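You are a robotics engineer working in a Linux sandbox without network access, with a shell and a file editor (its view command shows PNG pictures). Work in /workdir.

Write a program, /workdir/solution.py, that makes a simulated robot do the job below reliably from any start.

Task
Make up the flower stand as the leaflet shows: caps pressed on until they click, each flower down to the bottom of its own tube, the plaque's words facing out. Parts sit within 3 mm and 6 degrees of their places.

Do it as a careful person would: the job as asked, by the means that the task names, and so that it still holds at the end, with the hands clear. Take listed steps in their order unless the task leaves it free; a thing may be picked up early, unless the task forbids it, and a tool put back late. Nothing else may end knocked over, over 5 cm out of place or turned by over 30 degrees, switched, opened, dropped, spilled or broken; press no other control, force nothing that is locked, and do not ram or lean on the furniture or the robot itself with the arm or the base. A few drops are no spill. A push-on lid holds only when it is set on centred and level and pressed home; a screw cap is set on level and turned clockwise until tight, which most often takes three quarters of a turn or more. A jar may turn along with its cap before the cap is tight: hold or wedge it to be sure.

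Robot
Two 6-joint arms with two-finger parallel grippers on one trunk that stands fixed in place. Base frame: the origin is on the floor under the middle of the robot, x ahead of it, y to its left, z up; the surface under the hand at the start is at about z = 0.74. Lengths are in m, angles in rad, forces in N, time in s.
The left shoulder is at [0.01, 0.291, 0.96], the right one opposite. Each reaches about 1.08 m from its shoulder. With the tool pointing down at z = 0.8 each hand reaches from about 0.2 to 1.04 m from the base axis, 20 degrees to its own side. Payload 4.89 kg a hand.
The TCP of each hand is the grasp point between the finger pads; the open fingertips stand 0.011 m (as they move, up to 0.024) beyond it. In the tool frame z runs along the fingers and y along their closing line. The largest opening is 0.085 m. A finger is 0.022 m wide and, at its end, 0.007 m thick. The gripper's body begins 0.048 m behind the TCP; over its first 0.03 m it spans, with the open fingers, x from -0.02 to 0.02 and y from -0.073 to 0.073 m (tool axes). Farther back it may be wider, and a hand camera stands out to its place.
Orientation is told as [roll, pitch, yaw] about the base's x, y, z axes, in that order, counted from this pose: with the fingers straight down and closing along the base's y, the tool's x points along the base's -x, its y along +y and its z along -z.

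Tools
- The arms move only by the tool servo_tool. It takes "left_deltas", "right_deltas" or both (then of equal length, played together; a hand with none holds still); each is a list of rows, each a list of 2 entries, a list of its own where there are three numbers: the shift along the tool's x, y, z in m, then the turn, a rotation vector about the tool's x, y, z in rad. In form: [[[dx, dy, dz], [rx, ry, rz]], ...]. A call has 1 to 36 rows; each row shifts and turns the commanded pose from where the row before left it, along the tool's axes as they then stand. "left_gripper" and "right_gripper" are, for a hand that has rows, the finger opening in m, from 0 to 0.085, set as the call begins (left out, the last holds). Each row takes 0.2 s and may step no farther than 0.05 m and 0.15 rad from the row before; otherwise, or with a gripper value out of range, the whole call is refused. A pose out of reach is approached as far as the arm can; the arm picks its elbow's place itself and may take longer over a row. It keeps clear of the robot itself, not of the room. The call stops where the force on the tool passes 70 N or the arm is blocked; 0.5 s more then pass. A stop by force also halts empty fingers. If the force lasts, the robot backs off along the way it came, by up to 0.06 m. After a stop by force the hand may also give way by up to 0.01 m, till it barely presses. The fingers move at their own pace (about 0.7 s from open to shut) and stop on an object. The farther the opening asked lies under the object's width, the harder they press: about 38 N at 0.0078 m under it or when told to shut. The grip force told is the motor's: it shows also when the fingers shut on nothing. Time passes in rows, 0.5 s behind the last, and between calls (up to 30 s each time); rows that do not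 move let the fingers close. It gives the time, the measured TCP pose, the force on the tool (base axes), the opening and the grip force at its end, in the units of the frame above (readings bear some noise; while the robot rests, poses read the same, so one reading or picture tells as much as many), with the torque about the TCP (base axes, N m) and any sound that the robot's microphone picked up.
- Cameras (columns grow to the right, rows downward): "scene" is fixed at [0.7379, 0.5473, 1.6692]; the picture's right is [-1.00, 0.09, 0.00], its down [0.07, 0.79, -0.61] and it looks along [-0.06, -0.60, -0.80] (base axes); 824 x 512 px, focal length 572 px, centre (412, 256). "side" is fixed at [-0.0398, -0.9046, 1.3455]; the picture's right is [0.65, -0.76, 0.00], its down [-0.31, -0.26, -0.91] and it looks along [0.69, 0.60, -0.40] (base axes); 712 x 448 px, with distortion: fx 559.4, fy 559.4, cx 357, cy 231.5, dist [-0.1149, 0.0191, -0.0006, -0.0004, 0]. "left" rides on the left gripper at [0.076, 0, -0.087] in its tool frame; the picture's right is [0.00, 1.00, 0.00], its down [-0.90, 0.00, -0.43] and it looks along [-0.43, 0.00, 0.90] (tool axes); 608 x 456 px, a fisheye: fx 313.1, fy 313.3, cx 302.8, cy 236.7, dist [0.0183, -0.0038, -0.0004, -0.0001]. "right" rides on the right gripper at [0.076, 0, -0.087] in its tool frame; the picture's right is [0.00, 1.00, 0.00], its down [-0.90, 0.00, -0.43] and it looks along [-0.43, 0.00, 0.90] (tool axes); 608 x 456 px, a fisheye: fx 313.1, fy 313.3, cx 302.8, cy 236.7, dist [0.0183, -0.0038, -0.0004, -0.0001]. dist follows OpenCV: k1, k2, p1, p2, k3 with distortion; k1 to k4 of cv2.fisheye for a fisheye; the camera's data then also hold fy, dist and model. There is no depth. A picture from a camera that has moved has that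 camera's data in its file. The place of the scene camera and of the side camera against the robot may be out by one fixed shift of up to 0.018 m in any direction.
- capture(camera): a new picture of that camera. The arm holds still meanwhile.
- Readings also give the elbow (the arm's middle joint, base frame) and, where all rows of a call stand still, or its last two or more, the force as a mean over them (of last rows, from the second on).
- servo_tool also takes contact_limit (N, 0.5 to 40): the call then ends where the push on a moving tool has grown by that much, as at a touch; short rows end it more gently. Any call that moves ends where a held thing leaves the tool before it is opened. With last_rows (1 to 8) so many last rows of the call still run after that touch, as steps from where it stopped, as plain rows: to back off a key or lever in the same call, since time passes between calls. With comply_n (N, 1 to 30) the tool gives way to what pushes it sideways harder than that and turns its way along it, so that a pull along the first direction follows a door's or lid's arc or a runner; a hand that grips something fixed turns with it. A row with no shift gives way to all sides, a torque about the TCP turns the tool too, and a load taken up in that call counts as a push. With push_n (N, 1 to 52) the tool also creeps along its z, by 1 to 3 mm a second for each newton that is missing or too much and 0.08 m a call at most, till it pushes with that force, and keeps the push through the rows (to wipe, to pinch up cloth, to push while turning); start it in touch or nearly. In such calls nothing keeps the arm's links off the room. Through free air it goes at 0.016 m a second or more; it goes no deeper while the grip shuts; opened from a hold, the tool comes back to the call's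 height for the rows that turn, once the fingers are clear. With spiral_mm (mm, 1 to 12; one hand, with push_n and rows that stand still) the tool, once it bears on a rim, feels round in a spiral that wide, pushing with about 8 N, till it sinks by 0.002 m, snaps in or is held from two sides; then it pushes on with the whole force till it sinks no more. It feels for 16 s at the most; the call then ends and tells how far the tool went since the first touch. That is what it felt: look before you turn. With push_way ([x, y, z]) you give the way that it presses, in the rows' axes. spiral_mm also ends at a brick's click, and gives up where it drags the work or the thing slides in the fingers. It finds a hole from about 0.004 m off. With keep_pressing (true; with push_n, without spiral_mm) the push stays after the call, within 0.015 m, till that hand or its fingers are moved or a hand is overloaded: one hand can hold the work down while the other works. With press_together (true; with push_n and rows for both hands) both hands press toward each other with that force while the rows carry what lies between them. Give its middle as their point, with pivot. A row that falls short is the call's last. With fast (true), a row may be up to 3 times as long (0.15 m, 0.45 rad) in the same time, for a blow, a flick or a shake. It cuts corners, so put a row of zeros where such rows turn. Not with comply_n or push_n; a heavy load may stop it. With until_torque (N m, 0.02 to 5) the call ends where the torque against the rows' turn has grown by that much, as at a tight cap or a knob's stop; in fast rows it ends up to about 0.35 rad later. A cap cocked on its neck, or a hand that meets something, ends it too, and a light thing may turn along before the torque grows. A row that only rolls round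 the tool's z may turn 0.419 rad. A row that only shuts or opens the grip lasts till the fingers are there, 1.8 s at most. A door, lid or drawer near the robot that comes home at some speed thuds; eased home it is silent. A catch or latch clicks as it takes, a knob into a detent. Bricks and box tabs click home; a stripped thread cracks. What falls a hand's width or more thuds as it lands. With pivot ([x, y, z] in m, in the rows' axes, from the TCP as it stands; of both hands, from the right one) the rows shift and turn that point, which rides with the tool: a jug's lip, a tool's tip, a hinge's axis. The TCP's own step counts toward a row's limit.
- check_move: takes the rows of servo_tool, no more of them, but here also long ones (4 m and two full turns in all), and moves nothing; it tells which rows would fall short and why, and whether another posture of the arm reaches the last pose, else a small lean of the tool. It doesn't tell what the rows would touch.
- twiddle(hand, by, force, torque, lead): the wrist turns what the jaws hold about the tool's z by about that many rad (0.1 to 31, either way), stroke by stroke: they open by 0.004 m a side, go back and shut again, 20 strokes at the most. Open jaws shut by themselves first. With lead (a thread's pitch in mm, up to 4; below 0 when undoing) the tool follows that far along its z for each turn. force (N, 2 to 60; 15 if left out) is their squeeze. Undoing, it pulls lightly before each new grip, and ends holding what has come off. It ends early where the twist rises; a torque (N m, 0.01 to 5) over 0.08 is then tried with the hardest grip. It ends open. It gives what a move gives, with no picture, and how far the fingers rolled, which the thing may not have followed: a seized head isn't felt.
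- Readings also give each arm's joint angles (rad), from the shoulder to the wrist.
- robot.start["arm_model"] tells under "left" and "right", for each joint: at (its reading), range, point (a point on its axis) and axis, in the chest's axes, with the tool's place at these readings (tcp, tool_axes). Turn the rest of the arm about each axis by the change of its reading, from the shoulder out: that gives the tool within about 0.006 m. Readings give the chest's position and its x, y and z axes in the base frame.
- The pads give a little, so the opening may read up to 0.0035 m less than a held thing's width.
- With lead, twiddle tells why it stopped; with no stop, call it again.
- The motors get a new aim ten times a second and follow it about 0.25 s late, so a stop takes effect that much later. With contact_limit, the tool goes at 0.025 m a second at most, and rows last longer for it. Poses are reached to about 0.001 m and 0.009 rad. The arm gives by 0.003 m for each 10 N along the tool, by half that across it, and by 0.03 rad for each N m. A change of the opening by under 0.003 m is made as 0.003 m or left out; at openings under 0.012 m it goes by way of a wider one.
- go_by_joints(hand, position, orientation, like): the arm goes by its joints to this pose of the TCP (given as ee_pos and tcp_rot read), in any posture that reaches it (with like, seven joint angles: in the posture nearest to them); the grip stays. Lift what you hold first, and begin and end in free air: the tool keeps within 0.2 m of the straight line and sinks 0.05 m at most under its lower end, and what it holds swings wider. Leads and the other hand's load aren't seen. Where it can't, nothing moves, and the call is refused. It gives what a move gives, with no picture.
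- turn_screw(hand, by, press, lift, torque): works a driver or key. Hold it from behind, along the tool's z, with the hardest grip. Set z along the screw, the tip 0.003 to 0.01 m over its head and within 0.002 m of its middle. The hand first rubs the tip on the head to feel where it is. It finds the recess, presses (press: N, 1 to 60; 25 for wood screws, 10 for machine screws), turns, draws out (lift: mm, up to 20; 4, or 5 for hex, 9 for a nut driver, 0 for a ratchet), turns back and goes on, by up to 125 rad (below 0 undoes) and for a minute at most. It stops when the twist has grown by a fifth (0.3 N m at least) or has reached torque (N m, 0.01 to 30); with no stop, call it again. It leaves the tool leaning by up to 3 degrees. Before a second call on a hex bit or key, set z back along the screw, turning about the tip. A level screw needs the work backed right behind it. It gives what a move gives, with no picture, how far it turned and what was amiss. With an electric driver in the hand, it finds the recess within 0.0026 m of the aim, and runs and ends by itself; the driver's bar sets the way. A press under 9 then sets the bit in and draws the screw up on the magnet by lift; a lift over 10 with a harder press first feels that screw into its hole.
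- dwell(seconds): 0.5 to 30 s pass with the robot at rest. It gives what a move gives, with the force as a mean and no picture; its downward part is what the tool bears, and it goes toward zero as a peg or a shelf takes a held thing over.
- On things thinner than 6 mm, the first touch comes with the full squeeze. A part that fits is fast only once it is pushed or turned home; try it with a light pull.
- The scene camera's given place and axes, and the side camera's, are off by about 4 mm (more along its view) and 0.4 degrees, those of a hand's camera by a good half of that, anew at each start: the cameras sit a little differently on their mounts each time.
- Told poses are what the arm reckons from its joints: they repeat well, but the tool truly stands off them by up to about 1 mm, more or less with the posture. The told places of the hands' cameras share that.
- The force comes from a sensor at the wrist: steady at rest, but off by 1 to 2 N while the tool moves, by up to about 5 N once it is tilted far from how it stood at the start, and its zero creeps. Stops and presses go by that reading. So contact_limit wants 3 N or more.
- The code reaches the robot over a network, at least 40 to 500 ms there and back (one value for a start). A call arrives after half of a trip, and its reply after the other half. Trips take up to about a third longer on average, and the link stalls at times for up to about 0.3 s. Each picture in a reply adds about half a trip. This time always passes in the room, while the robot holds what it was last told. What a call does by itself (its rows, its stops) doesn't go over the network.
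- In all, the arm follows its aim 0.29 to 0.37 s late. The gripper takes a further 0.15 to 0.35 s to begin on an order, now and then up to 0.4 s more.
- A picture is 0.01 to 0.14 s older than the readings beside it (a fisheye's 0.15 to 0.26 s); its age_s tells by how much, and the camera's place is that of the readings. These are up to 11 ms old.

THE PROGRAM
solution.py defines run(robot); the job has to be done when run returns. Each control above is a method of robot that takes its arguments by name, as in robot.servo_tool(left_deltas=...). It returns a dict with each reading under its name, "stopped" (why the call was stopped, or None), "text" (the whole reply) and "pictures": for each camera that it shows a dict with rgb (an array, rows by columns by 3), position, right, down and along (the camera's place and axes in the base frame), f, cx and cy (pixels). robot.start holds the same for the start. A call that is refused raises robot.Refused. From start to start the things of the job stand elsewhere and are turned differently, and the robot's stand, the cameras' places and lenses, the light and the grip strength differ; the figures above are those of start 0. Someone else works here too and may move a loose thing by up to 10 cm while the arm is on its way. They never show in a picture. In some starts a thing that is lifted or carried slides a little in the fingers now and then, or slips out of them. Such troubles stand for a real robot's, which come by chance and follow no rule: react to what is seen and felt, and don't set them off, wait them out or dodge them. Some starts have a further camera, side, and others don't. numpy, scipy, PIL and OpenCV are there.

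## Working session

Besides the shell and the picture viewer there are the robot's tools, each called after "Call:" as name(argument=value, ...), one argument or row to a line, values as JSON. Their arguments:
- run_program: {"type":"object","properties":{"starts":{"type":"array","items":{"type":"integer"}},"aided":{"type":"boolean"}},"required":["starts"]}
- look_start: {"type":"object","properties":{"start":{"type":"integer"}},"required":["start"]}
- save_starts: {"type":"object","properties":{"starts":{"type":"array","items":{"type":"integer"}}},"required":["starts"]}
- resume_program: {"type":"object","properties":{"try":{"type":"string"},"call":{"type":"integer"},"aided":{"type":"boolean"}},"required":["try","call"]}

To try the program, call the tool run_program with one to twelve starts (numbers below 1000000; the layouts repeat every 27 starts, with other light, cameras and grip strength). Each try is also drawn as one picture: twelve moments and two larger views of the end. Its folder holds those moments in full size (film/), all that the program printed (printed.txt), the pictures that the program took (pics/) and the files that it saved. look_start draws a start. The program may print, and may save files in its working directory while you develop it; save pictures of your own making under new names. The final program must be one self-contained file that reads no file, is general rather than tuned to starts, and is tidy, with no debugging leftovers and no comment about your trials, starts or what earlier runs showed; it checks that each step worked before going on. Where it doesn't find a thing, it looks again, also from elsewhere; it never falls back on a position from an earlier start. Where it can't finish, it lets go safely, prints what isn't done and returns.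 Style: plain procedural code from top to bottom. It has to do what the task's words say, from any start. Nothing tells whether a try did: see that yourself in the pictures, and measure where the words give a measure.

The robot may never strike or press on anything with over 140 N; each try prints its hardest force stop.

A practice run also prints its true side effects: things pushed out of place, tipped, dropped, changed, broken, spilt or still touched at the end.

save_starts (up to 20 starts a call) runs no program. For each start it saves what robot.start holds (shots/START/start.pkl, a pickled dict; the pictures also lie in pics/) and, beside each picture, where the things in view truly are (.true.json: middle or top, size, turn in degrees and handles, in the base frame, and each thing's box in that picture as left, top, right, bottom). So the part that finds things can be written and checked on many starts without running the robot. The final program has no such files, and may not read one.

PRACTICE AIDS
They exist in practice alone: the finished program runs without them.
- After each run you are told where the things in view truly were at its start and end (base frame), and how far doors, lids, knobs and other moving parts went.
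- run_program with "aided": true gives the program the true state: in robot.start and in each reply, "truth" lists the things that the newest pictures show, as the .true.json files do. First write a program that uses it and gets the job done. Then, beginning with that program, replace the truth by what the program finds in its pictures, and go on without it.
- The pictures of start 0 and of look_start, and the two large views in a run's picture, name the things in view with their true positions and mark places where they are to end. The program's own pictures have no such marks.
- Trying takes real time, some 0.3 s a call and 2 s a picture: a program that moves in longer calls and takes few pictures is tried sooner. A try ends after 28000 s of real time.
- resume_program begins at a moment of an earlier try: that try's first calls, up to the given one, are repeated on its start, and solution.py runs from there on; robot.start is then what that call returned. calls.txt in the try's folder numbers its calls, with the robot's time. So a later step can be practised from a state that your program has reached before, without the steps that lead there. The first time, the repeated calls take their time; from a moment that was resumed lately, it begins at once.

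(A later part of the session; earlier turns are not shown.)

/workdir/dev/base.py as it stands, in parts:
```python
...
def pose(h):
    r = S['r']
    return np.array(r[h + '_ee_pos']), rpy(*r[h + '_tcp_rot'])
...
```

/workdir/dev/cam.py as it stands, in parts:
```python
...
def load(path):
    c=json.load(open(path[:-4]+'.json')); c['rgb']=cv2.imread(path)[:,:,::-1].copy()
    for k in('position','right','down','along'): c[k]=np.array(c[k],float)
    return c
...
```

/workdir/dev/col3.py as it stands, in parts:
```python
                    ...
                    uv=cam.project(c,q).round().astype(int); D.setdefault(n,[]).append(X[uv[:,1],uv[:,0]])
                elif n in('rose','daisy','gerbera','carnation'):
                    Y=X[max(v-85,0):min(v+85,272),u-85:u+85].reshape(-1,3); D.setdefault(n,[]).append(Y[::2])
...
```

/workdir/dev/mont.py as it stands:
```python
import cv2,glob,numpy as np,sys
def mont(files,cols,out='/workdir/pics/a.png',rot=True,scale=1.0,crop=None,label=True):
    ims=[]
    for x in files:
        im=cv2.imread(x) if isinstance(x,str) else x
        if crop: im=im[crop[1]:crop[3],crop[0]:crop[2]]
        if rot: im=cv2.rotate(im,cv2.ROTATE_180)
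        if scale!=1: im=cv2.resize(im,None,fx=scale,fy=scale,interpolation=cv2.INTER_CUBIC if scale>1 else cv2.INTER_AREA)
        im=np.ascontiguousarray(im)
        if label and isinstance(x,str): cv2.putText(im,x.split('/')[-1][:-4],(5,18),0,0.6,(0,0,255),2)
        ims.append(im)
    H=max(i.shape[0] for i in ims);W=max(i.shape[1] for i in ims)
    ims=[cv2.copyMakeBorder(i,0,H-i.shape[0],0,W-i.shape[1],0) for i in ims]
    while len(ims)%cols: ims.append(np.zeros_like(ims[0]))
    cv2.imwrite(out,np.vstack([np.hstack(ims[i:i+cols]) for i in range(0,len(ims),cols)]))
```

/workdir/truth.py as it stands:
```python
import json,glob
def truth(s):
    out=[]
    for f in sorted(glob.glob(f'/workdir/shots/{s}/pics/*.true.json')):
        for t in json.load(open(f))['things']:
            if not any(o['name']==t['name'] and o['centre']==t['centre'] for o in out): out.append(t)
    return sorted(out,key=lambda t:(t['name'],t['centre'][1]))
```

View /workdir/pics/a.png

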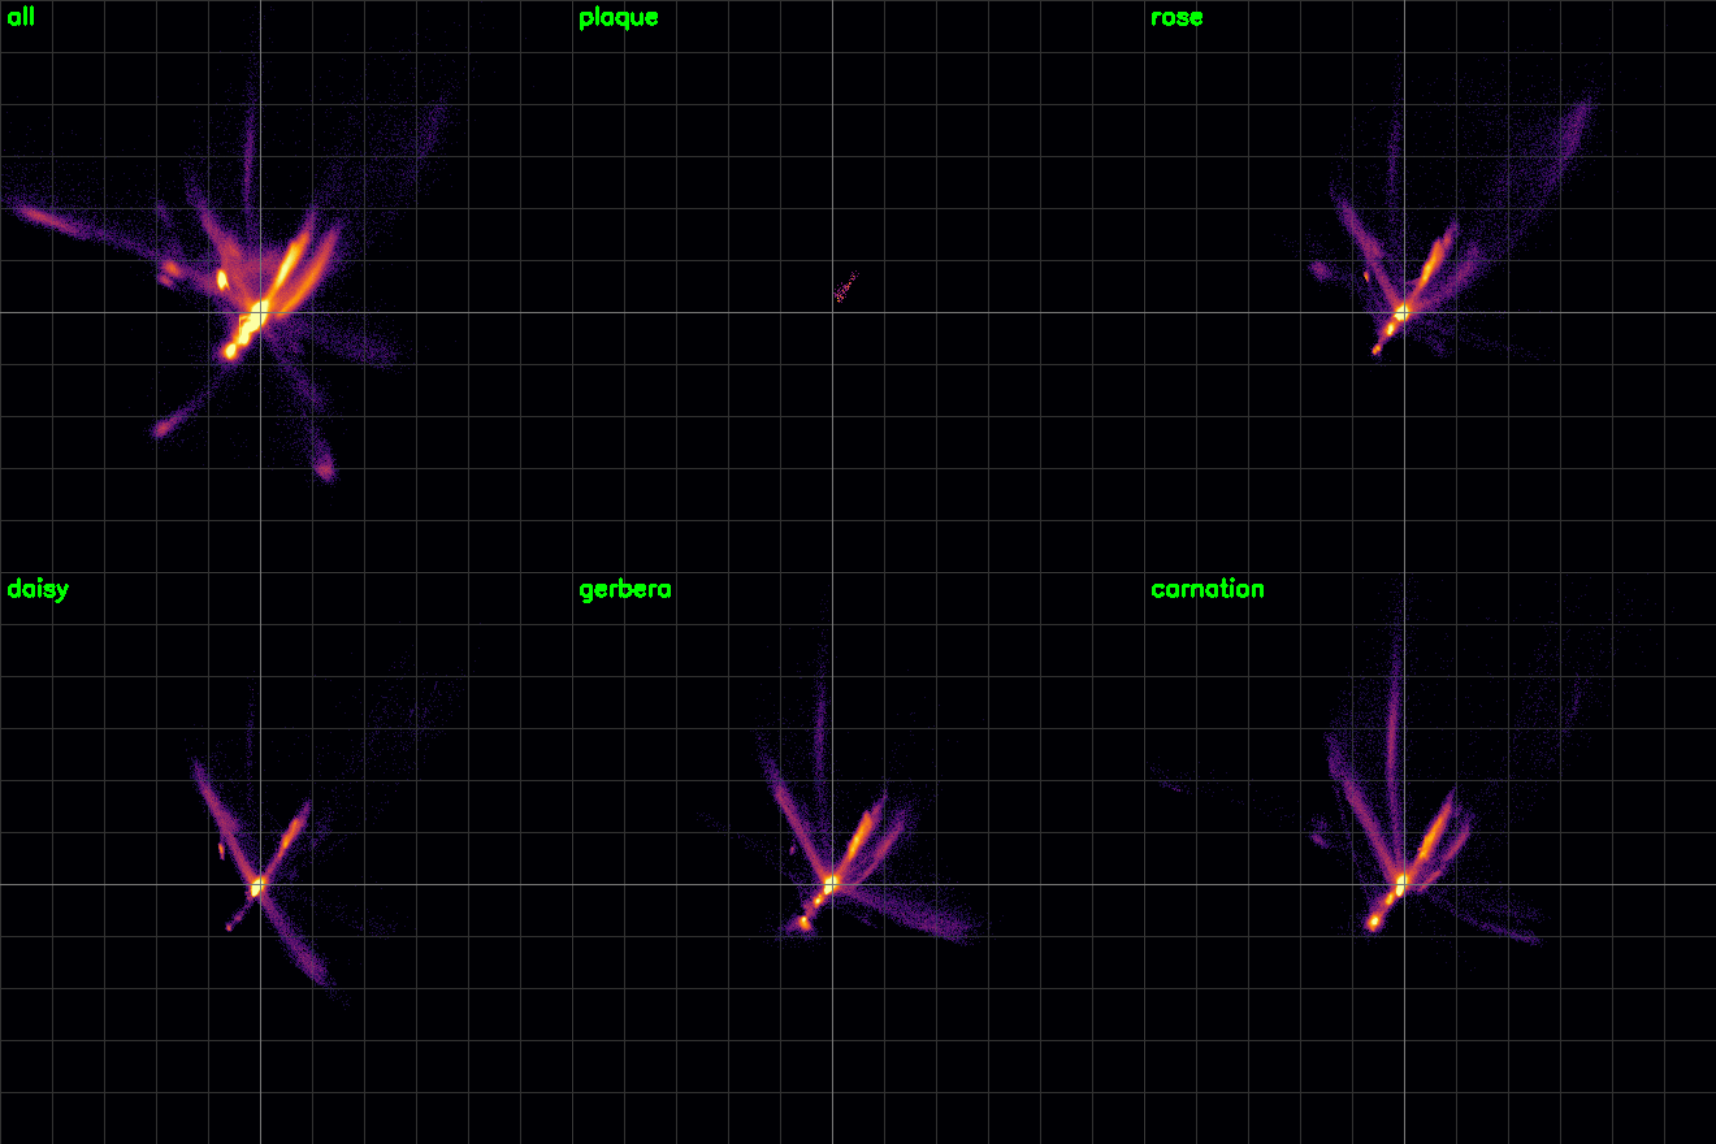

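```bash
cd /workdir; cat > src/a_geometry.py <<'E'
"""Makes up the flower stand: posts, plaque, top rail, tubes, caps and flowers."""
import itertools
import math

import cv2
import numpy as np
from scipy import ndimage
from scipy.spatial import cKDTree
from scipy.spatial.transform import Rotation

HANDS = ('left', 'right')
OTHER = {'left': 'right', 'right': 'left'}
SIDE = {'left': 1.0, 'right': -1.0}
TABLE = 0.74
WIDE = 0.085
EX, EY, UP = np.eye(3)
DOWNWARD = np.diag([-1.0, 1.0, -1.0, 1.0])
S = {}


class Trouble(Exception):
    """A step did not work; it may be tried again."""


# ------------------------------------------------------------------ geometry

def shift(x=0.0, y=0.0, z=0.0):
    T = np.eye(4)
    T[:3, 3] = x, y, z
    return T


def turn(x=0.0, y=0.0, z=0.0):
    T = np.eye(4)
    T[:3, :3] = cv2.Rodrigues(np.array([x, y, z], float))[0]
    return T


def small(v):
    return shift(*v[:3]) @ turn(*v[3:])


def inv(T):
    out = np.eye(4)
    out[:3, :3] = T[:3, :3].T
    out[:3, 3] = -T[:3, :3].T @ T[:3, 3]
    return out


def apply(T, points):
    return np.asarray(points) @ T[:3, :3].T + T[:3, 3]


def rotvec(T):
    return Rotation.from_matrix(T[:3, :3]).as_rotvec()


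def norm(v):
    return np.linalg.norm(v, axis=-1)


def unit(v):
    v = np.asarray(v, float)
    return v / (norm(v)[..., None] + 1e-12)


def wrap(a):
    return (a + np.pi) % (2 * np.pi) - np.pi


def angle(a, b):
    return math.atan2(norm(np.cross(a, b)), np.dot(a, b))


def swing(a, b):
    """The least turn that brings direction a to direction b."""
    return turn(*unit(np.cross(a, b)) * angle(a, b))


def frame(origin, z, y):
    """The pose at origin with its z along z and its y as near to y as may be."""
    z = unit(z)
    x = np.cross(y, z)
    x = unit(x if norm(x) > 1e-6 else np.cross(np.roll(y, 1), z))
    T = shift(*origin)
    T[:3, :3] = np.column_stack([x, np.cross(z, x), z])
    return T


def placed(T, origin):
    return shift(*(origin - T[:3, 3])) @ T


def at_height(T, z):
    return shift(z=z - T[2, 3]) @ T


def apart(A, B):
    """Distance and angle between two poses."""
    return norm(A[:3, 3] - B[:3, 3]), norm(rotvec(inv(A) @ B))


def tool_pose(p, yaw=0.0, lean=0.0):
    """Tool pose at p. With lean > 0 the fingers point that far towards the heading yaw."""
    return shift(*p) @ turn(z=yaw) @ turn(y=-lean) @ DOWNWARD


def box(centre, size):
    return np.array([np.subtract(centre, np.divide(size, 2)), np.add(centre, np.divide(size, 2))])


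def box_distance(points, boxes):
    """Signed distance from each point to the nearest box."""
    d = np.abs(points[:, None] - boxes.mean(1)) - (boxes[:, 1] - boxes[:, 0]) / 2
    return (norm(np.maximum(d, 0)) + np.minimum(d.max(2), 0)).min(1)


def box_points(boxes, pitch, skin=True):
    """A lattice of points on the boxes' surfaces, or throughout them."""
    out = []
    for low, high in boxes:
        axes = [np.linspace(a, b, math.ceil((b - a) / pitch) + 1) for a, b in zip(low, high)]
        p = np.stack(np.meshgrid(*axes), -1).reshape(-1, 3)
        out.append(p[((p == low) | (p == high)).any(1)] if skin else p)
    return np.vstack(out)


def hidden(eye, points, solids):
    """Which points lie behind one of the solids, each a pose with its boxes."""
    out = np.zeros(len(points), bool)
    for T, boxes in solids:
        start = apply(inv(T), eye)
        way = apply(inv(T), points) - start
        t = (boxes - start)[None] / (way[:, None, None] + 1e-12)
        enter, leave = t.min(2).max(2), t.max(2).min(2)
        out |= ((enter < leave) & (enter < 1) & (leave > 0)).any(1)
    return out


# ------------------------------------------------------------------ the robot's shape

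def fingertip(opening):
    """How far the fingertips stand beyond the TCP."""
    return math.sqrt(0.0575 ** 2 - (opening / 2 - 0.0055) ** 2) - 0.033


def hand_boxes(opening):
    """Boxes round the fingers, the gripper's body and its camera, in the tool frame."""
    h, t = opening / 2, fingertip(opening)
    finger = np.array([[(-0.011, h, t - 0.012), (0.011, h + 0.009, t)],
                       [(-0.011, h, t - 0.038), (0.011, h + 0.016, t - 0.012)],
                       [(-0.0135, h + 0.002, t - 0.05), (0.0135, h + 0.031, t - 0.036)],
                       [(-0.0195, h / 2, t - 0.072), (0.0195, h / 2 + 0.048, t - 0.048)]])
    body = np.array([[(-0.02, -0.07, -0.11), (0.02, 0.07, -0.05)],
                     [(-0.038, -0.04, -0.16), (0.038, 0.04, -0.075)],
                     [(0.04, -0.025, -0.13), (0.108, 0.025, -0.072)]])
    return np.vstack([finger, np.sort(finger * (1, -1, 1), axis=1), body])


def arm_solution(hand, T):
    """Joint angles, spare reach and the corners of the arm's links at a tool pose."""
    side, z = SIDE[hand], T[:3, 2]
    root = np.array([0.06, 0.42 * side, 0.96])
    w = T[:3, 3] - 0.242 * z - root
    heading = math.atan2(w[1], w[0]) + side * math.asin(0.134 / max(math.hypot(w[0], w[1]), 0.14))
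    u = np.array([math.cos(heading), math.sin(heading), 0.0])
    n = np.array([-u[1], u[0], 0.0])
    a = unit([-z[2] * n[1], z[2] * n[0], z[0] * n[1] - z[1] * n[0]])
    wrist = w - 0.1 * a
    r, h = wrist @ u, wrist[2]
    elbow = math.acos(min(1.0, max(-1.0, (r * r + h * h - 0.425 ** 2 - 0.392 ** 2) / (2 * 0.425 * 0.392))))
    shoulder = math.atan2(r, h) - math.atan2(0.392 * math.sin(elbow), 0.425 + 0.392 * math.cos(elbow))
    pitch = shoulder + elbow + math.atan2(a[2], a @ u)
    bend = math.acos(min(1.0, max(-1.0, side * (z @ n))))
    roll = math.atan2(a @ T[:3, 1], -a @ T[:3, 0])
    middle = 0.425 * (math.sin(shoulder) * u + math.cos(shoulder) * UP)
    links = root + np.array([w + 0.09 * z, w, wrist, r * u + h * UP, middle, middle - 0.134 * side * n, -0.134 * side * n])
    return np.array([heading, shoulder, elbow, pitch, bend, roll]), 0.817 - math.hypot(r, h), links


def ease(hand, T):
    """How well the arm reaches a pose: 1 for easily, 0 or less for not at all."""
    (heading, shoulder, elbow, pitch, bend, roll), spare, _ = arm_solution(hand, T)
    return min(1.0, (spare - 0.012) / 0.06, (2.6 - elbow) / 0.3, (pitch + 1.0) / 0.3, (bend - 0.35) / 0.3,
               (2.79 - bend) / 0.3, (2.95 - abs(roll)) / 0.2, (SIDE[hand] * heading + 1.25) / 0.2)


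def arm_points(hand, T):
    """Points along the middle of the arm's links, from the wrist to the shoulder."""
    links = arm_solution(hand, T)[2]
    return np.vstack([np.linspace(a, b, n) for a, b, n in zip(links, links[1:], (3, 4, 4, 10, 3, 8))])
E
cat > src/b_models.py <<'E'


# ------------------------------------------------------------------ the parts' shapes
# A row of edges holds a point, the edge's direction and the normals of the two faces that meet there.

def line_edges(a, b, n1, n2, pitch):
    count = max(2, round(norm(b - a) / pitch))
    share = np.linspace(0.0, 1.0, count) * 0.9 + 0.05 if count > 4 else np.linspace(0.25, 0.75, count)
    return np.hstack([a + share[:, None] * (b - a), np.tile(np.r_[unit(b - a), n1, n2], (count, 1))])


def box_edges(corners, pitch=0.004):
    centre, half, out = corners.mean(0), np.diag(corners[1] - corners[0]) / 2, []
    for k, s, t in itertools.product(range(3), (-1, 1), (-1, 1)):
        a, b = s * half[k - 1], t * half[k - 2]
        out.append(line_edges(centre + a + b - half[k], centre + a + b + half[k], unit(a), unit(b), pitch))
    return np.vstack(out)


def rim_edges(centre, radius, facing, outward, count=24):
    a = (np.arange(count) + 0.5) * 2 * np.pi / count
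    radial = np.stack([np.cos(a), np.sin(a), 0 * a], 1)
    return np.hstack([centre + radius * radial, np.cross(UP, radial), np.tile(facing * UP, (count, 1)), outward * radial])


def slot_edges(centre, size, facing):
    half, out = np.diag([size[0], size[1], 0.0]) / 2, []
    for k, s in itertools.product((0, 1), (-1, 1)):
        middle = centre + s * half[k]
        out.append(line_edges(middle - half[1 - k], middle + half[1 - k], facing * UP, -s * unit(half[k]), 0.004))
    return np.vstack(out)


def hole_edges(y, z, facing):
    """The row of four round holes between two mortises that base and rail share."""
    return np.vstack([rim_edges((x, y, z), 0.0133, facing, -1) for x in SOCKETS]
                     + [slot_edges((x, y, z), (0.0107, 0.0307), facing) for x in MORTISES])


def shape(colour, boxes, edges=(), holes=(), barrel=None, flips=()):
    """A part's model. A barrel is (radius, low end, high end) round z; flips are the turns that leave it alike."""
    boxes = np.array(boxes)
    edges = np.vstack([np.zeros((0, 12)), *edges] + ([] if barrel else [box_edges(b) for b in boxes]))
    holes = np.vstack([np.zeros((0, 12)), *holes])
    return dict(colour=colour, boxes=boxes, edges=edges, holes=holes, barrel=barrel,
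                flips=[np.eye(4)] + [turn(*np.pi * axis) for axis in flips])


def flower_shape(colour, length):
    """The origin is the stem's tip; z runs up the stem."""
    stem = length - HEAD[colour]
    boxes = [box((0, 0, stem / 2), (0.005, 0.005, stem)), box((0, 0, (stem + length) / 2), (0.046, 0.046, HEAD[colour]))]
    return dict(shape('stem', boxes, [rim_edges((0, 0, 0), 0.0025, -1, 1, 8)], barrel=(0.0025, 0.0, stem)), length=length)


SOCKETS = (-0.093, -0.031, 0.031, 0.093)
MORTISES = (-0.137, 0.137)
ROW, SLOT = 0.008, -0.030
FLOWERS = {'rose': 0.184, 'daisy': 0.196, 'gerbera': 0.159, 'carnation': 0.219}
HEAD = {'rose': 0.045, 'daisy': 0.02, 'gerbera': 0.02, 'carnation': 0.055}
SHAPES = {
    'base': shape('slate', [box((0, 0, -0.012), (0.32, 0.084, 0.024))],
                  holes=[hole_edges(ROW, 0, 1), slot_edges((0, SLOT, 0), (0.0708, 0.0037), 1)]),
    'rail': shape('walnut', [box((0, 0, 0), (0.31, 0.048, 0.012))],
                  holes=[hole_edges(0, 0.006, 1), hole_edges(0, -0.006, -1)], flips=(EX, EY, UP)),
    'post': shape('walnut', [box((0, 0, 0), (0.018, 0.048, 0.054)), box((0, 0, 0), (0.01, 0.03, 0.081))], flips=(EX, EY, UP)),
    'plaque': shape('cream', [box((0, 0, 0), (0.07, 0.003, 0.052))], flips=(EX, EY, UP)),
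    'tube': shape('glass', [box((0, 0, 0), (0.022, 0.022, 0.115))], [rim_edges((0, 0, 0.0575), 0.0125, 1, 1)],
                  barrel=(0.0125, -0.045, 0.0575)),
    'cap': shape('rubber', [box((0, 0, 0), (0.028, 0.028, 0.014))],
                 [rim_edges((0, 0, z), 0.0155, np.sign(z), 1, 36) for z in (-0.007, 0.007)],
                 [rim_edges((0, 0, 0.007), 0.006, 1, -1, 12)], barrel=(0.0155, -0.007, 0.007)),
    **{name: flower_shape(name, length) for name, length in FLOWERS.items()}}
E
cat > src/c_camera.py <<'E'


# ------------------------------------------------------------------ pictures

MOUNT = frame((0.0757, 0, -0.0875), (-0.43, 0, 0.9028), -EX)

# Colours by their difference from the table's: hue in degrees, strength, and the log of brightness.
COLOURS = {'table': ((-181, 181), (0.0, 0.04), (-1.2, 9)),
           'paper': ((-155, -100), (0.045, 0.115), (-0.05, 9)),
           'slate': ((-150, -108), (0.145, 0.28), (-2.5, 0.2)),
           'grey': ((-160, -100), (0.04, 0.28), (-1.2, 9)),
           'walnut': ((-20, 54), (0.07, 0.55), (-2.2, -0.2)),
           'pine': ((53, 75), (0.15, 0.55), (-1.0, 9)),
           'cream': ((35, 85), (0.045, 0.17), (-0.5, 9)),
           'glass': ((80, 165), (0.06, 0.4), (-0.9, 0.3)),
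           'rubber': ((145, 170), (0.55, 9), (-2.2, 9)),
           'stem': ((104, 134), (0.17, 0.9), (-1.6, 0.1)),
           'rose': ((30, 62), (0.55, 9), (-2.2, 9)),
           'daisy': ((-64, -40), (0.18, 0.58), (-2.2, 9)),
           'gerbera': ((-34, 2), (0.25, 9), (-2.2, 9)),
           'carnation': ((84, 103), (0.35, 9), (-2.2, 9)),
           'usable': ((-181, 181), (0.0, 99), (-99, 99))}
BIT = {name: 1 << k for k, name in enumerate(COLOURS)}


def camera_pose(view):
    return view['tool'] @ S['mount'][view['hand']] @ MOUNT


def project(view, points):
    """Pixels of base-frame points in a fisheye view."""
    x, y, z = np.moveaxis(apply(inv(camera_pose(view)).astype(points.dtype), points), -1, 0)
    f, fy, cx, cy, k = view['lens']
    r = np.sqrt(x * x + y * y) + 1e-9
    t = np.arctan2(r, z)
    q = np.minimum(t * t, 2.5)
    s = t * (1 + q * (k[0] + q * (k[1] + q * (k[2] + q * k[3])))) / r
    return np.stack([cx + f * x * s, cy + fy * y * s], -1)


def sample(image, uv, smooth=True):
    """The image's values at pixels; zero outside."""
    flat = uv.reshape(-1, 2).astype(np.float32)
    grid = np.pad(flat, ((0, 512 - len(flat) % 512), (0, 0))).reshape(-1, 512, 2)
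    out = cv2.remap(image, grid, None, cv2.INTER_LINEAR if smooth else cv2.INTER_NEAREST)
    return out.reshape((-1,) + image.shape[2:])[:len(flat)].reshape(uv.shape[:-1] + image.shape[2:])


def shows(view, colour, points):
    return sample(view['colours'], project(view, points), False) & BIT[colour] > 0


def coarse_rays(view):
    """The directions of every fourth pixel in the base frame, and their angles off the camera's axis."""
    f, fy, cx, cy, k = view['lens']
    rows, columns = view['rgb'].shape[:2]
    x, y = np.meshgrid((np.arange(1.5, columns, 4) - cx) / f, (np.arange(1.5, rows, 4) - cy) / fy)
    r = t = np.hypot(x, y) + 1e-9
    for _ in range(4):
        t = r / np.polyval([*k[::-1], 1], t * t)
    return np.stack([x / r * np.sin(t), y / r * np.sin(t), np.cos(t)], -1) @ camera_pose(view)[:3, :3].T, t


def table_colour(view, logs, on_table):
    """The log colour of the table in this view: the commonest colour there, near what it was before."""
    values = logs[on_table]
    tint = values[:, [0, 2]] - values[:, [1]]
    known = S['tints'][view['hand']]
    centre = np.median(known, 0) if known else np.median(values, 0)
    for radius in (0.04, 0.025):
        near = norm(tint - (centre[[0, 2]] - centre[1])) < radius
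        if near.sum() < 300:
            return centre
        centre = np.median(values[near], 0)
    known.append(centre)
    return centre


def make_view(hand, picture, tool, solids):
    """A picture with its pose and each pixel's colours. The solids are the robot's parts that may hide things."""
    rgb = np.asarray(picture['rgb'])
    view = dict(hand=hand, tool=tool, rgb=rgb,
                lens=(picture['f'], picture['fy'], picture['cx'], picture['cy'], [float(k) for k in picture['dist']]))
    rays, off_axis = coarse_rays(view)
    eye = camera_pose(view)[:3, 3]
    covered = hidden(eye, eye + rays.reshape(-1, 3), solids).reshape(off_axis.shape)
    free = cv2.erode(np.uint8(~covered & (off_axis < 1.03)), np.ones((3, 3))) > 0
    logs = np.log(cv2.GaussianBlur(rgb.astype(np.float32), (0, 0), 0.7) + 2)
    floor = eye + rays * ((TABLE - eye[2]) / np.minimum(rays[..., 2:], -1e-3))
    on_table = free & (np.abs(floor[..., 0] - 0.6) < 0.3) & (np.abs(floor[..., 1]) < 0.6)
    view['table'] = table_colour(view, logs[2::4, 2::4], on_table)
    red, green, blue = np.moveaxis(logs - view['table'].astype(np.float32), -1, 0)
    measures = np.degrees(np.arctan2(green - blue, red - green)), np.hypot(green - blue, red - green), green
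    view['colours'] = np.zeros(rgb.shape[:2], np.uint16)
    for name, bounds in COLOURS.items():
        inside = np.logical_and.reduce([(m >= low) & (m < high) for m, (low, high) in zip(measures, bounds)])
        view['colours'] |= inside * np.uint16(BIT[name])
    view['colours'] *= cv2.resize(np.uint8(free), rgb.shape[1::-1], interpolation=cv2.INTER_NEAREST)
    return view


def colour_mask(view, colour):
    return np.uint8(view['colours'] & BIT[colour] > 0)


# ------------------------------------------------------------------ fitting a shape to pictures

def outline(model, eye):
    """The edges that show from an eye point, all in the part's frame, and which of them bound the part."""
    edges, holes = model['edges'], model['holes']
    rows = [edges, holes[np.sum(holes[:, 6:9] * unit(eye - holes[:, :3]), 1) > 0.2]]
    if model['barrel']:
        radius, low, high = model['barrel']
        towards = unit(eye * (1, 1, 0))
        lean = min(radius / (norm(eye[:2]) + 1e-9), 1.0)
        for s in (-1, 1):
            n = lean * towards + s * math.sqrt(1 - lean * lean) * np.cross(UP, towards)
            rows.append(line_edges(radius * n + low * UP, radius * n + high * UP, unit(n + towards), unit(n - towards), 0.004))
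    rows = np.vstack(rows)
    sight = unit(eye - rows[:, :3])
    first, second = np.sum(rows[:, 6:9] * sight, 1) > 0, np.sum(rows[:, 9:] * sight, 1) > 0
    keep = (first | second) & (norm(np.cross(rows[:, 3:6], sight)) > 0.25)
    if not model['barrel']:
        keep &= ~hidden(eye, rows[:, :3], [(np.eye(4), model['boxes'] + [[2e-4], [-2e-4]])])
    return rows[keep], (first != second)[keep]


def find_edges(view, model, T, reach, by_colour, solids):
    """Looks across each edge of the posed model for the picture's edge.

    Gives rows of: the model's point, the way across, the offset found along it, a pixel's size there (zero if
    no edge was found) and whether the edge bounds the part.
    """
    eye = camera_pose(view)[:3, 3]
    rows, bounding = outline(model, apply(inv(T), eye))
    points, along, outward = apply(T, rows[:, :3]), rows[:, 3:6] @ T[:3, :3].T, (rows[:, 6:9] + rows[:, 9:]) @ T[:3, :3].T
    uv = project(view, points)
    keep = (sample(colour_mask(view, 'usable'), uv, False) > 0) & ~hidden(eye, points, solids) & (bounding | (not by_colour))
    keep &= (uv.min(1) > reach + 3) & ((view['rgb'].shape[1::-1] - uv).min(1) > reach + 3)
    points, along, outward, uv, bounding = points[keep], along[keep], outward[keep], uv[keep], bounding[keep]
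    if not len(points):
        return np.zeros((0, 9))
    across = unit(np.cross(along, points - eye))
    across *= np.where(np.sum(across * outward, 1) < 0, -1, 1)[:, None]
    step = project(view, points + 1e-4 * across) - uv
    pixel = 1e-4 / norm(step)
    s = np.arange(-reach - 2, reach + 2.1, 1 / 3)
    spots = (uv[:, None, None] + s[:, None, None] * unit(step)[:, None, None]
             + np.array([-1.2, 0, 1.2])[:, None] * unit(project(view, points + 1e-4 * along) - uv)[:, None, None])
    if by_colour:
        profile = sample(colour_mask(view, model['colour']) * 255, spots).mean(2) / 255
        slope, least = -3 * ndimage.gaussian_filter1d(profile, 4, axis=1, order=1), 0.15
    else:
        profile = sample(view['rgb'], spots).mean(2) / np.exp(view['table'])
        profile = profile @ np.array([[1 / 3, 2, 0], [1 / 3, -2, -2], [1 / 3, 0, 2]])
        slope, least = 3 * norm(ndimage.gaussian_filter1d(profile, 2.5, axis=1, order=1)), 0.018
    left, middle, right, s = slope[:, 4:-6], slope[:, 5:-5], slope[:, 6:-4], s[5:-5]
    peaks = (middle > least) & (middle >= left) & (middle > right) & (middle > 0.3 * middle.max(1, keepdims=True))
    best = np.argmax(peaks * np.sqrt(np.abs(middle)) * np.exp(-(s / reach) ** 2), 1)
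    left, middle, right, found = (a[np.arange(len(best)), best] for a in (left, middle, right, peaks))
    offset = s[best] + (left - right) / np.minimum(left - 2 * middle + right, -1e-9) / 6
    return np.column_stack([points, across, offset * found * pixel, pixel * found, bounding])


def lever(T, rows):
    """How the edges move across themselves as the pose T shifts and turns along its own axes."""
    across = rows[:, 3:6] @ T[:3, :3]
    return np.hstack([across, np.cross(apply(inv(T), rows[:, :3]), across)])


def solve(J, rows, drift, sigma, reach):
    """The step that best explains the edges' offsets, heeding outliers little and the guess by its sigma."""
    found = rows[:, 7] > 0
    J, offsets = J[found] / rows[found, 7:8], rows[found, 6] / rows[found, 7]
    step, sigma = np.zeros(len(sigma)), np.asarray(sigma)
    for scale in np.geomspace(reach, reach / 4, 6):
        weight = 1 / (1 + ((offsets - J @ step) / scale) ** 2) ** 2 / max(1.0, reach / 3) ** 2
        step = np.linalg.solve(J.T @ (J * weight[:, None]) + np.diag(sigma ** -2.0), J.T @ (weight * offsets) - drift / sigma ** 2)
    return step


def fit(kind, guess, views, sigma, rough=(), fine=(3, 2, 1.5), solids=()):
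    """Fits a part's pose to the views, first by its colour and then by the pictures' edges.

    Gives the pose and the share of the part's outline that the pictures bear out.
    """
    model, T = SHAPES[kind], guess
    for by_colour, reach in [(True, r) for r in rough] + [(False, r) for r in fine]:
        rows = np.vstack([find_edges(view, model, T, reach, by_colour, solids) for view in views])
        drift = inv(guess) @ T
        T = T @ small(solve(lever(T, rows), rows, np.r_[drift[:3, 3], rotvec(drift)], sigma, reach))
    rows = rows[rows[:, 8] > 0]
    return T, np.sum(np.abs(rows[:, 6]) < 0.7 * reach * rows[:, 7]) / (len(rows) + 5)


def calibrate(views, base):
    """Finds how the cameras sit on the hands from views of the base, and the base's pose with it."""
    sigma = np.r_[[0.05, 0.05, 0.0005, 0.001, 0.001, 0.5], np.tile([0.002] * 3 + [0.004] * 3 + [0.001] * 3, 2)]
    total, slack = np.zeros(len(sigma)), {hand: np.zeros(3) for hand in HANDS}
    for reach in (8, 6, 4, 3, 2, 1.5):
        J, found = [], []
        for view in views:
            rows = find_edges(view, SHAPES['base'], shift(*slack[view['hand']]) @ base, reach, False, ())
            first = 6 + 9 * HANDS.index(view['hand'])
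            J.append(np.zeros((len(rows), len(sigma))))
            J[-1][:, :6] = lever(base, rows)
            J[-1][:, first:first + 9] = np.hstack([-lever(view['tool'] @ S['mount'][view['hand']] @ MOUNT, rows), rows[:, 3:6]])
            found.append(rows)
        step = solve(np.vstack(J), np.vstack(found), total, sigma, reach)
        total += step
        base = base @ small(step[:6])
        for hand, change in zip(HANDS, step[6:].reshape(2, 9)):
            S['mount'][hand] = S['mount'][hand] @ MOUNT @ small(change[:6]) @ inv(MOUNT)
            slack[hand] += change[6:]
    return base
E
cat > dev/off.py <<'E'
import sys,glob,pickle,time,json; sys.path.insert(0,'/workdir'); sys.path.insert(0,'/workdir/dev')
for _f in sorted(glob.glob('/workdir/src/*.py')): exec(compile(open(_f).read(),_f,'exec'),globals())
from truth import truth
from mont import mont
np.set_printoptions(suppress=True,precision=2,linewidth=200)
def told(c):
    return frame(c['position'],c['along'],c['down'])
def reset():
    S.clear(); S['mount']={h:np.eye(4) for h in HANDS}; S['tints']={h:[] for h in HANDS}
def logviews(run):
    reset(); LOG,tr=pickle.load(open(run+'/log.pkl','rb'))
    f=[x for x in sorted(glob.glob(run+'/pics/*.png')) if '/000' not in x]; V=[]
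    off={h:np.mean([l['tcp'][:3,3]-(told(l['cam'])@inv(MOUNT))[:3,3] for l in LOG if l['hand']==h],0) for h in HANDS}
    for l,x in zip(LOG,f):
        l['cam']['rgb']=cv2.imread(x)[:,:,::-1].copy(); T=shift(*off[l['hand']])@told(l['cam'])@inv(MOUNT)
        v=make_view(l['hand'],l['cam'],T,[(T,hand_boxes(0.085)[:-1])]); v['tag']=l['tag']; V.append(v)
    return V
def fileview(x,w=0.085):
    c=json.load(open(x[:-4]+'.json')); c['rgb']=cv2.imread(x)[:,:,::-1].copy(); T=told(c)@inv(MOUNT)
    return make_view('left' if 'left' in x else 'right',c,T,[(T,hand_boxes(w)[:-1])])
PAL={'table':(200,200,200),'grey':(170,150,150),'paper':(255,255,255),'slate':(200,120,60),'cream':(150,255,255),'pine':(60,180,230),'walnut':(20,50,110),'glass':(200,255,150),'rubber':(0,160,0),'stem':(0,255,0),'rose':(0,100,255),'daisy':(255,0,200),'gerbera':(120,0,255),'carnation':(0,220,180)}
def labels(v):
    im=np.zeros_like(v['rgb']); im[colour_mask(v,'usable')>0]=(90,90,90)
    for n,c in PAL.items(): im[colour_mask(v,n)>0]=c
    return im
def bgr(v): return np.ascontiguousarray(v['rgb'][:,:,::-1])
def overlay(v,items,zoom=3,size=160,centre=None,solids=()):
    im=cv2.resize((255*(bgr(v)/255.)**0.75).astype(np.uint8),None,fx=zoom,fy=zoom,interpolation=cv2.INTER_CUBIC)
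    for kind,T in items:
        r=find_edges(v,SHAPES[kind],T,1.5,False,solids)
        if not len(r): continue
        for p,ok in zip(project(v,r[:,:3]),np.abs(r[:,6])<r[:,7]): cv2.circle(im,tuple(((p+.5)*zoom-.5).round().astype(int).tolist()),1,(0,255,255) if ok else (0,0,255),-1)
    if size is None: return im
    c=project(v,np.array(items[0][1][:3,3] if centre is None else centre,float))*zoom
    return cv2.getRectSubPix(im,(int(size*zoom),int(size*zoom)),tuple(map(float,c)))
E
cat > dev/t1.py <<'E'
exec(open('/workdir/dev/off.py').read())
t=time.time(); V=logviews('runs/010_start25'); print(time.time()-t)
W=logviews('runs/007_start0'); X=[fileview('runs/005_start0/pics/043_right.png')]
reset(); Y=[fileview('runs/008_start1/pics/'+n+'.png',w) for n,w in(('004_left',.085),('041_right',.085),('031_left',.018),('053_right',.003),('067_right',.048))][2:]
def m(v):
    im=bgr(v).copy(); im[colour_mask(v,'usable')==0,2]+=60; return im
mont([labels(V[6]),labels(V[5]),labels(W[7]),labels(X[0]),m(X[0])]+[m(y) for y in Y],4,scale=0.8)
E
python dev/t1.py
```

```text
1.5348143577575684
```

View /workdir/pics/a.png

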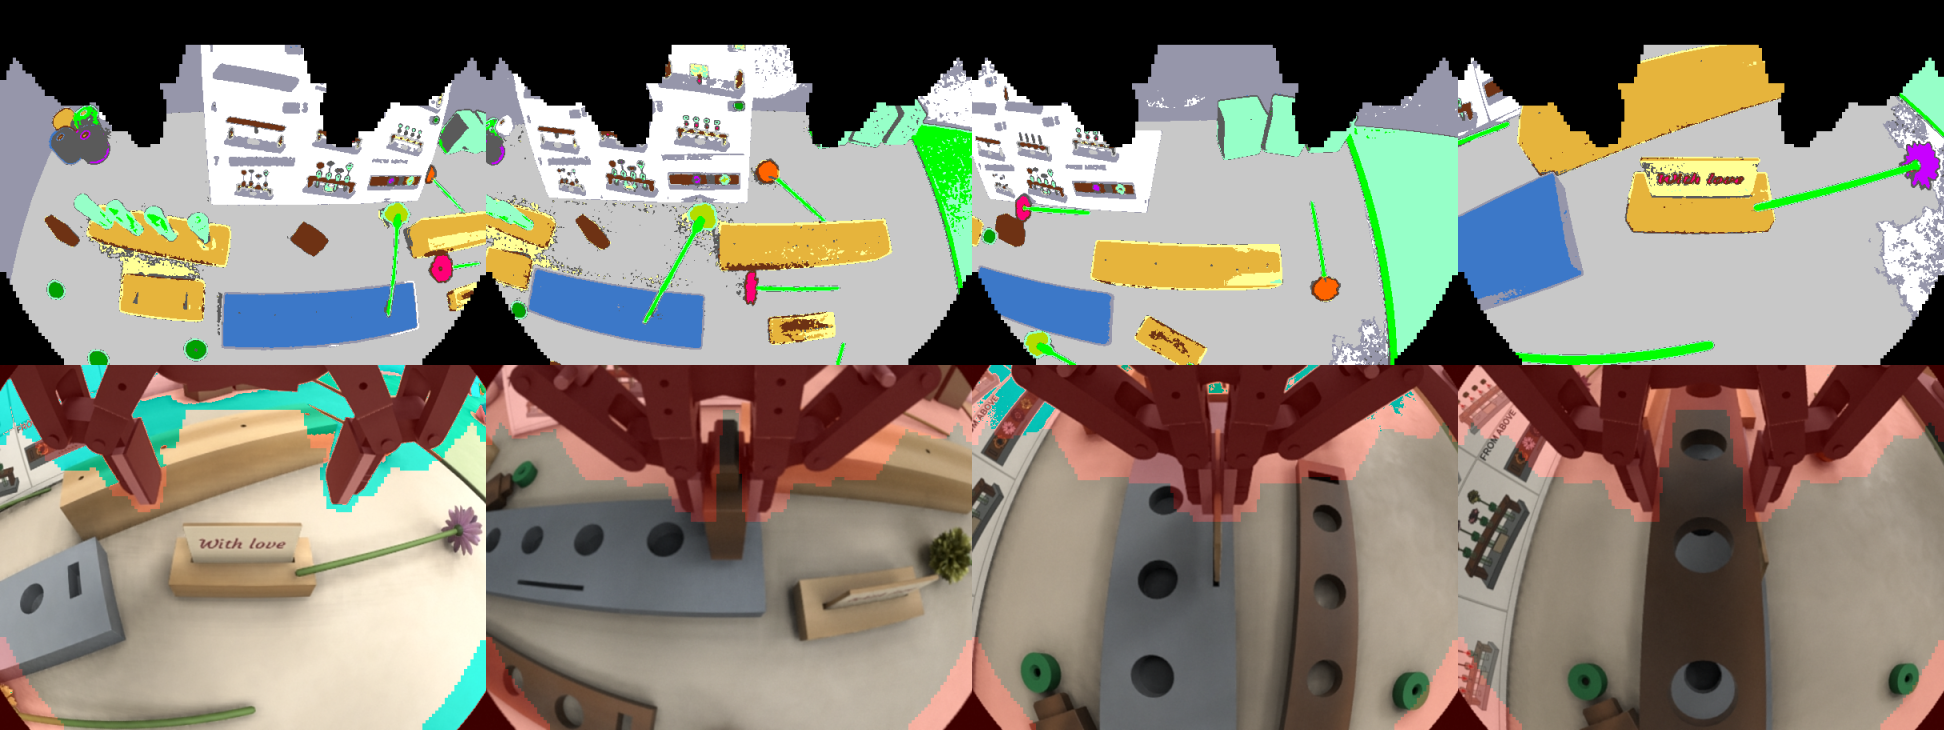

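```bash
cd /workdir; sed -i 's/off_axis < 1.03/off_axis < 1.08/' src/c_camera.py; cat > dev/t2.py <<'E'
exec(open('/workdir/dev/off.py').read())
import cam
# measure holder, blocks, leaflet, post by free dimension fits
def fitdims(make,d0,T,views,sigma,reaches=(6,4,3,2,1.5),colour='pine'):
    d=np.array(d0,float)
    for reach in reaches:
        m=make(d); SHAPES['x']=m
        T,s=fit('x',T,views,sigma,(),(reach,))
        best=None
        for k in range(len(d)):
            sc=[]
            for e in np.linspace(-1,1,9)*reach*0.0005:
                dd=d.copy(); dd[k]+=e
                r=np.vstack([find_edges(v,make(dd),T,reach,False,()) for v in views]); r=r[r[:,7]>0]
                st=solve(lever(T,r),r,np.zeros(6),sigma,reach)
                res=(r[:,6]-lever(T,r)@st)/r[:,7]
                sc.append((np.mean(np.log1p((res/(reach/4))**2)),e,st))
            c,e,st=min(sc,key=lambda a:a[0]); d[k]+=e; T=T@small(st)
    SHAPES['x']=make(d); return d,T,s
reset(); V=logviews('runs/007_start0'); tr=truth(0)
b=[t for t in tr if 'base' in t['name']][0]; B=shift(*b['centre'][:2],0.764)@turn(z=np.radians(b['yaw']))
t=time.time(); B2=calibrate(V,B); print(time.time()-t,(inv(B)@B2)[:3,3]*1e3,rotvec(inv(B)@B2)*1e3,[(S['mount'][h][:3,3]*1e3,rotvec(S['mount'][h])*1e3) for h in HANDS])
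P=[fileview(f'runs/005_start0/pics/{n}_left.png') for n in('063','069','075')]
mk=lambda d:shape('walnut',[box((0,0,0),(d[0],d[1],d[2])),box((0,0,d[3]/2),(d[4],d[5],d[3])),box((0,0,-d[6]/2),(d[4],d[5],d[6]))])
T=shift(0.663,0.185,0.7805)@turn(z=np.radians(-109))
T,s=fit('post',T,P,[.01]*3+[.02,.02,.2],(10,6))
d,T,s=fitdims(mk,[.018,.048,.054,.0405,.01,.03,.0405],T,P,[.01]*3+[.02,.02,.2],(3,2,1.5,1.5)); print('post',d*1e3,T[:3,3]*1e3,s)
ims=[overlay(v,[('x',T)],3.5,140) for v in P]
P=[fileview(f'runs/005_start0/pics/{n}_right.png') for n in('043','019','007','049')]
T=shift(0.704,-0.414,0.772)@turn(z=np.radians(-117))
mk=lambda d:shape('pine',[box((0,0,0),(.07,.003,.052)),box((0,0,-.032+d[2]/2),d)])
d,T,s=fitdims(mk,[.092,.03,.02],T,P,[.003]*3+[.01,.01,.05],(8,6,4,3,2,1.5)); print('holder',d*1e3,T[:3,3]*1e3,s)
ims+=[overlay(v,[('x',T)],2.45,200) for v in P[:3]]
mont(ims,3)
E
python dev/t2.py
```

```text
0.8102419376373291 [-0.43  0.27  0.25] [0.38 0.47 9.26] [(array([0.14, 0.7 , 1.39]), array([-4.69, -2.92, -3.54])), (array([-1.22,  0.04,  0.62]), array([-2.79, -3.67, -2.83]))]
post [17.62 47.62 51.5  39.75 10.   30.   38.81] [663.15 185.64 781.08] 0.9539170506912442
holder [99.62 39.75 19.81] [ 704.01 -414.81  772.9 ] 0.9327217125382263
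```

View /workdir/pics/a.png

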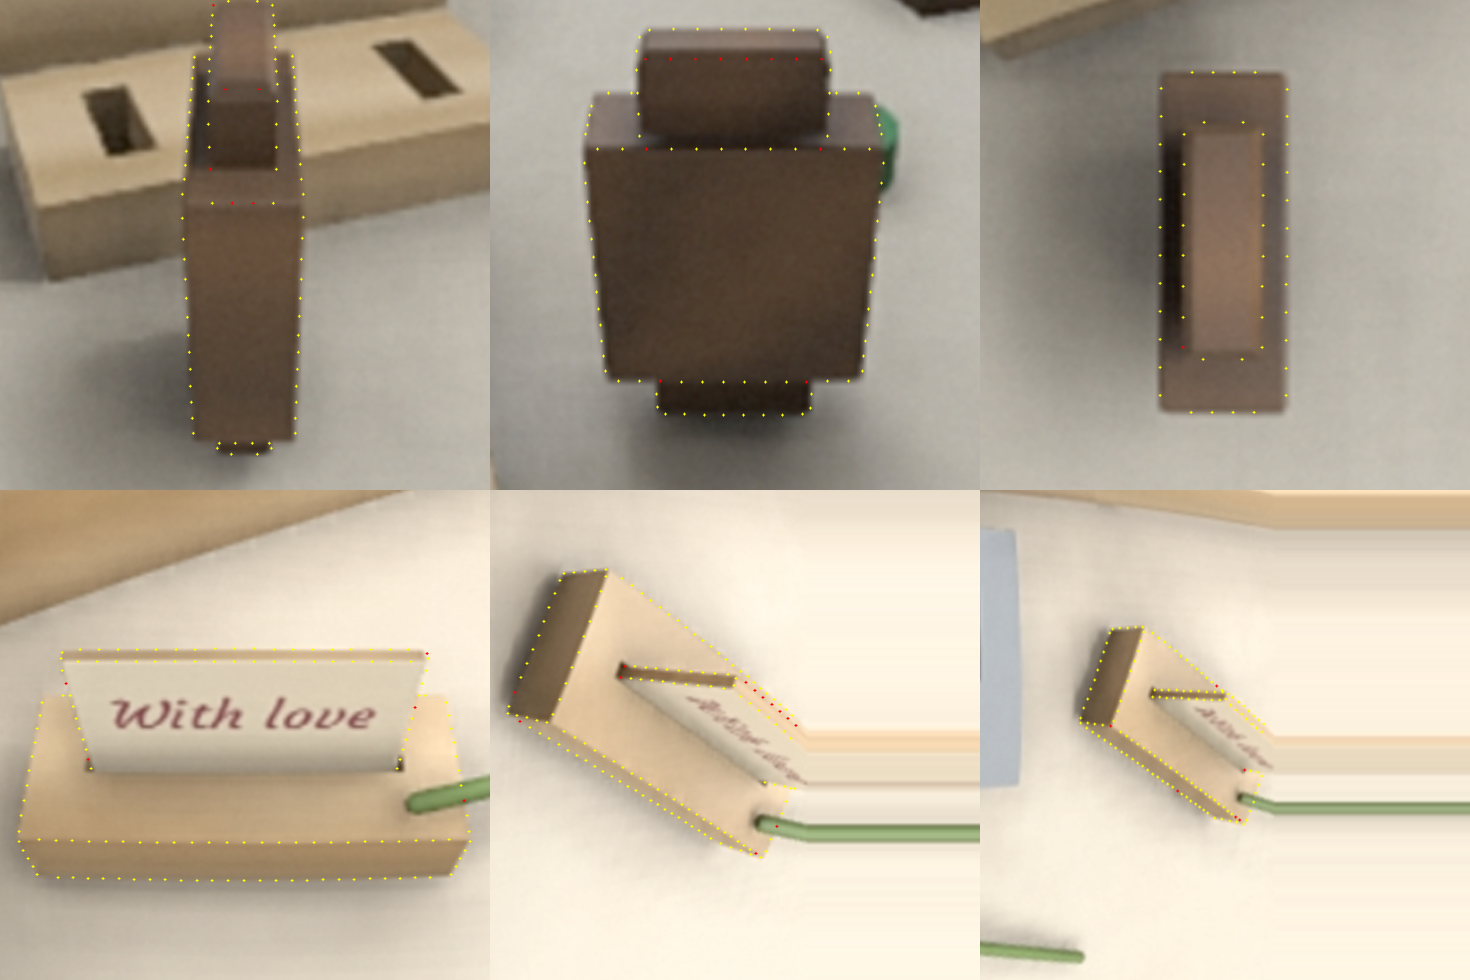

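```bash
cd /workdir; python - <<'E'
import re
p='src/c_camera.py'; s=open(p).read()
s=s.replace("""        profile = sample(view['rgb'], spots).mean(2) / np.exp(view['table'])
        profile = profile @ np.array([[1 / 3, 2, 0], [1 / 3, -2, -2], [1 / 3, 0, 2]])
""","""        light = sample(view['light'], spots).mean(2)
        profile = light / (2.2 * (light.mean((1, 2), keepdims=True) + 0.01) ** 0.55)
        profile = profile @ np.array([[1 / 3, 2, 0], [1 / 3, -2, -2], [1 / 3, 0, 2]])
""")
s=s.replace("""    red, green, blue = np.moveaxis""","""    view['light'] = (rgb / np.exp(view['table'])).astype(np.float32) ** 2.2
    red, green, blue = np.moveaxis""")
open(p,'w').write(s)
E
cat >> dev/t2.py <<'E'
V=[v for v in logviews('runs/007_start0')]; B2=calibrate(V,B); V=[v for v in V if v['tag']!='survey']
def mk(d):
    return shape('slate',[box((0,0,-d[7]/2),(d[5],d[6],d[7]))],holes=[rim_edges((x,ROW,0),d[0]/2,1,-1) for x in SOCKETS]+[slot_edges((x,ROW,0),d[1:3],1) for x in MORTISES]+[slot_edges((0,SLOT,0),d[3:5],1)])
d,T,s=fitdims(mk,[.0266,.0107,.0307,.0708,.0037,.32,.084,.024],B2,V[:3],[.003]*3+[.01,.01,.05],(2,1.5,1.5)); print('base',d*1e3,s)
E
python dev/t2.py
```

```text
0.6841115951538086 [-0.35  0.25  0.26] [-0.25  0.89  9.32] [(array([0.27, 0.72, 1.43]), array([-4.66, -3.52, -3.38])), (array([-1.23,  0.05,  0.62]), array([-2.73, -3.42, -2.78]))]
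post [18.   48.   51.31 39.88  9.87 29.81 39.44] [663.15 185.65 781.  ] 0.8904109589041096
holder [99.69 39.94 19.94] [ 703.98 -414.88  772.9 ] 0.926605504587156
base [ 27.1   11.2   31.2   71.36   4.2  319.81  83.75  25.5 ] 0.9385542168674699
```

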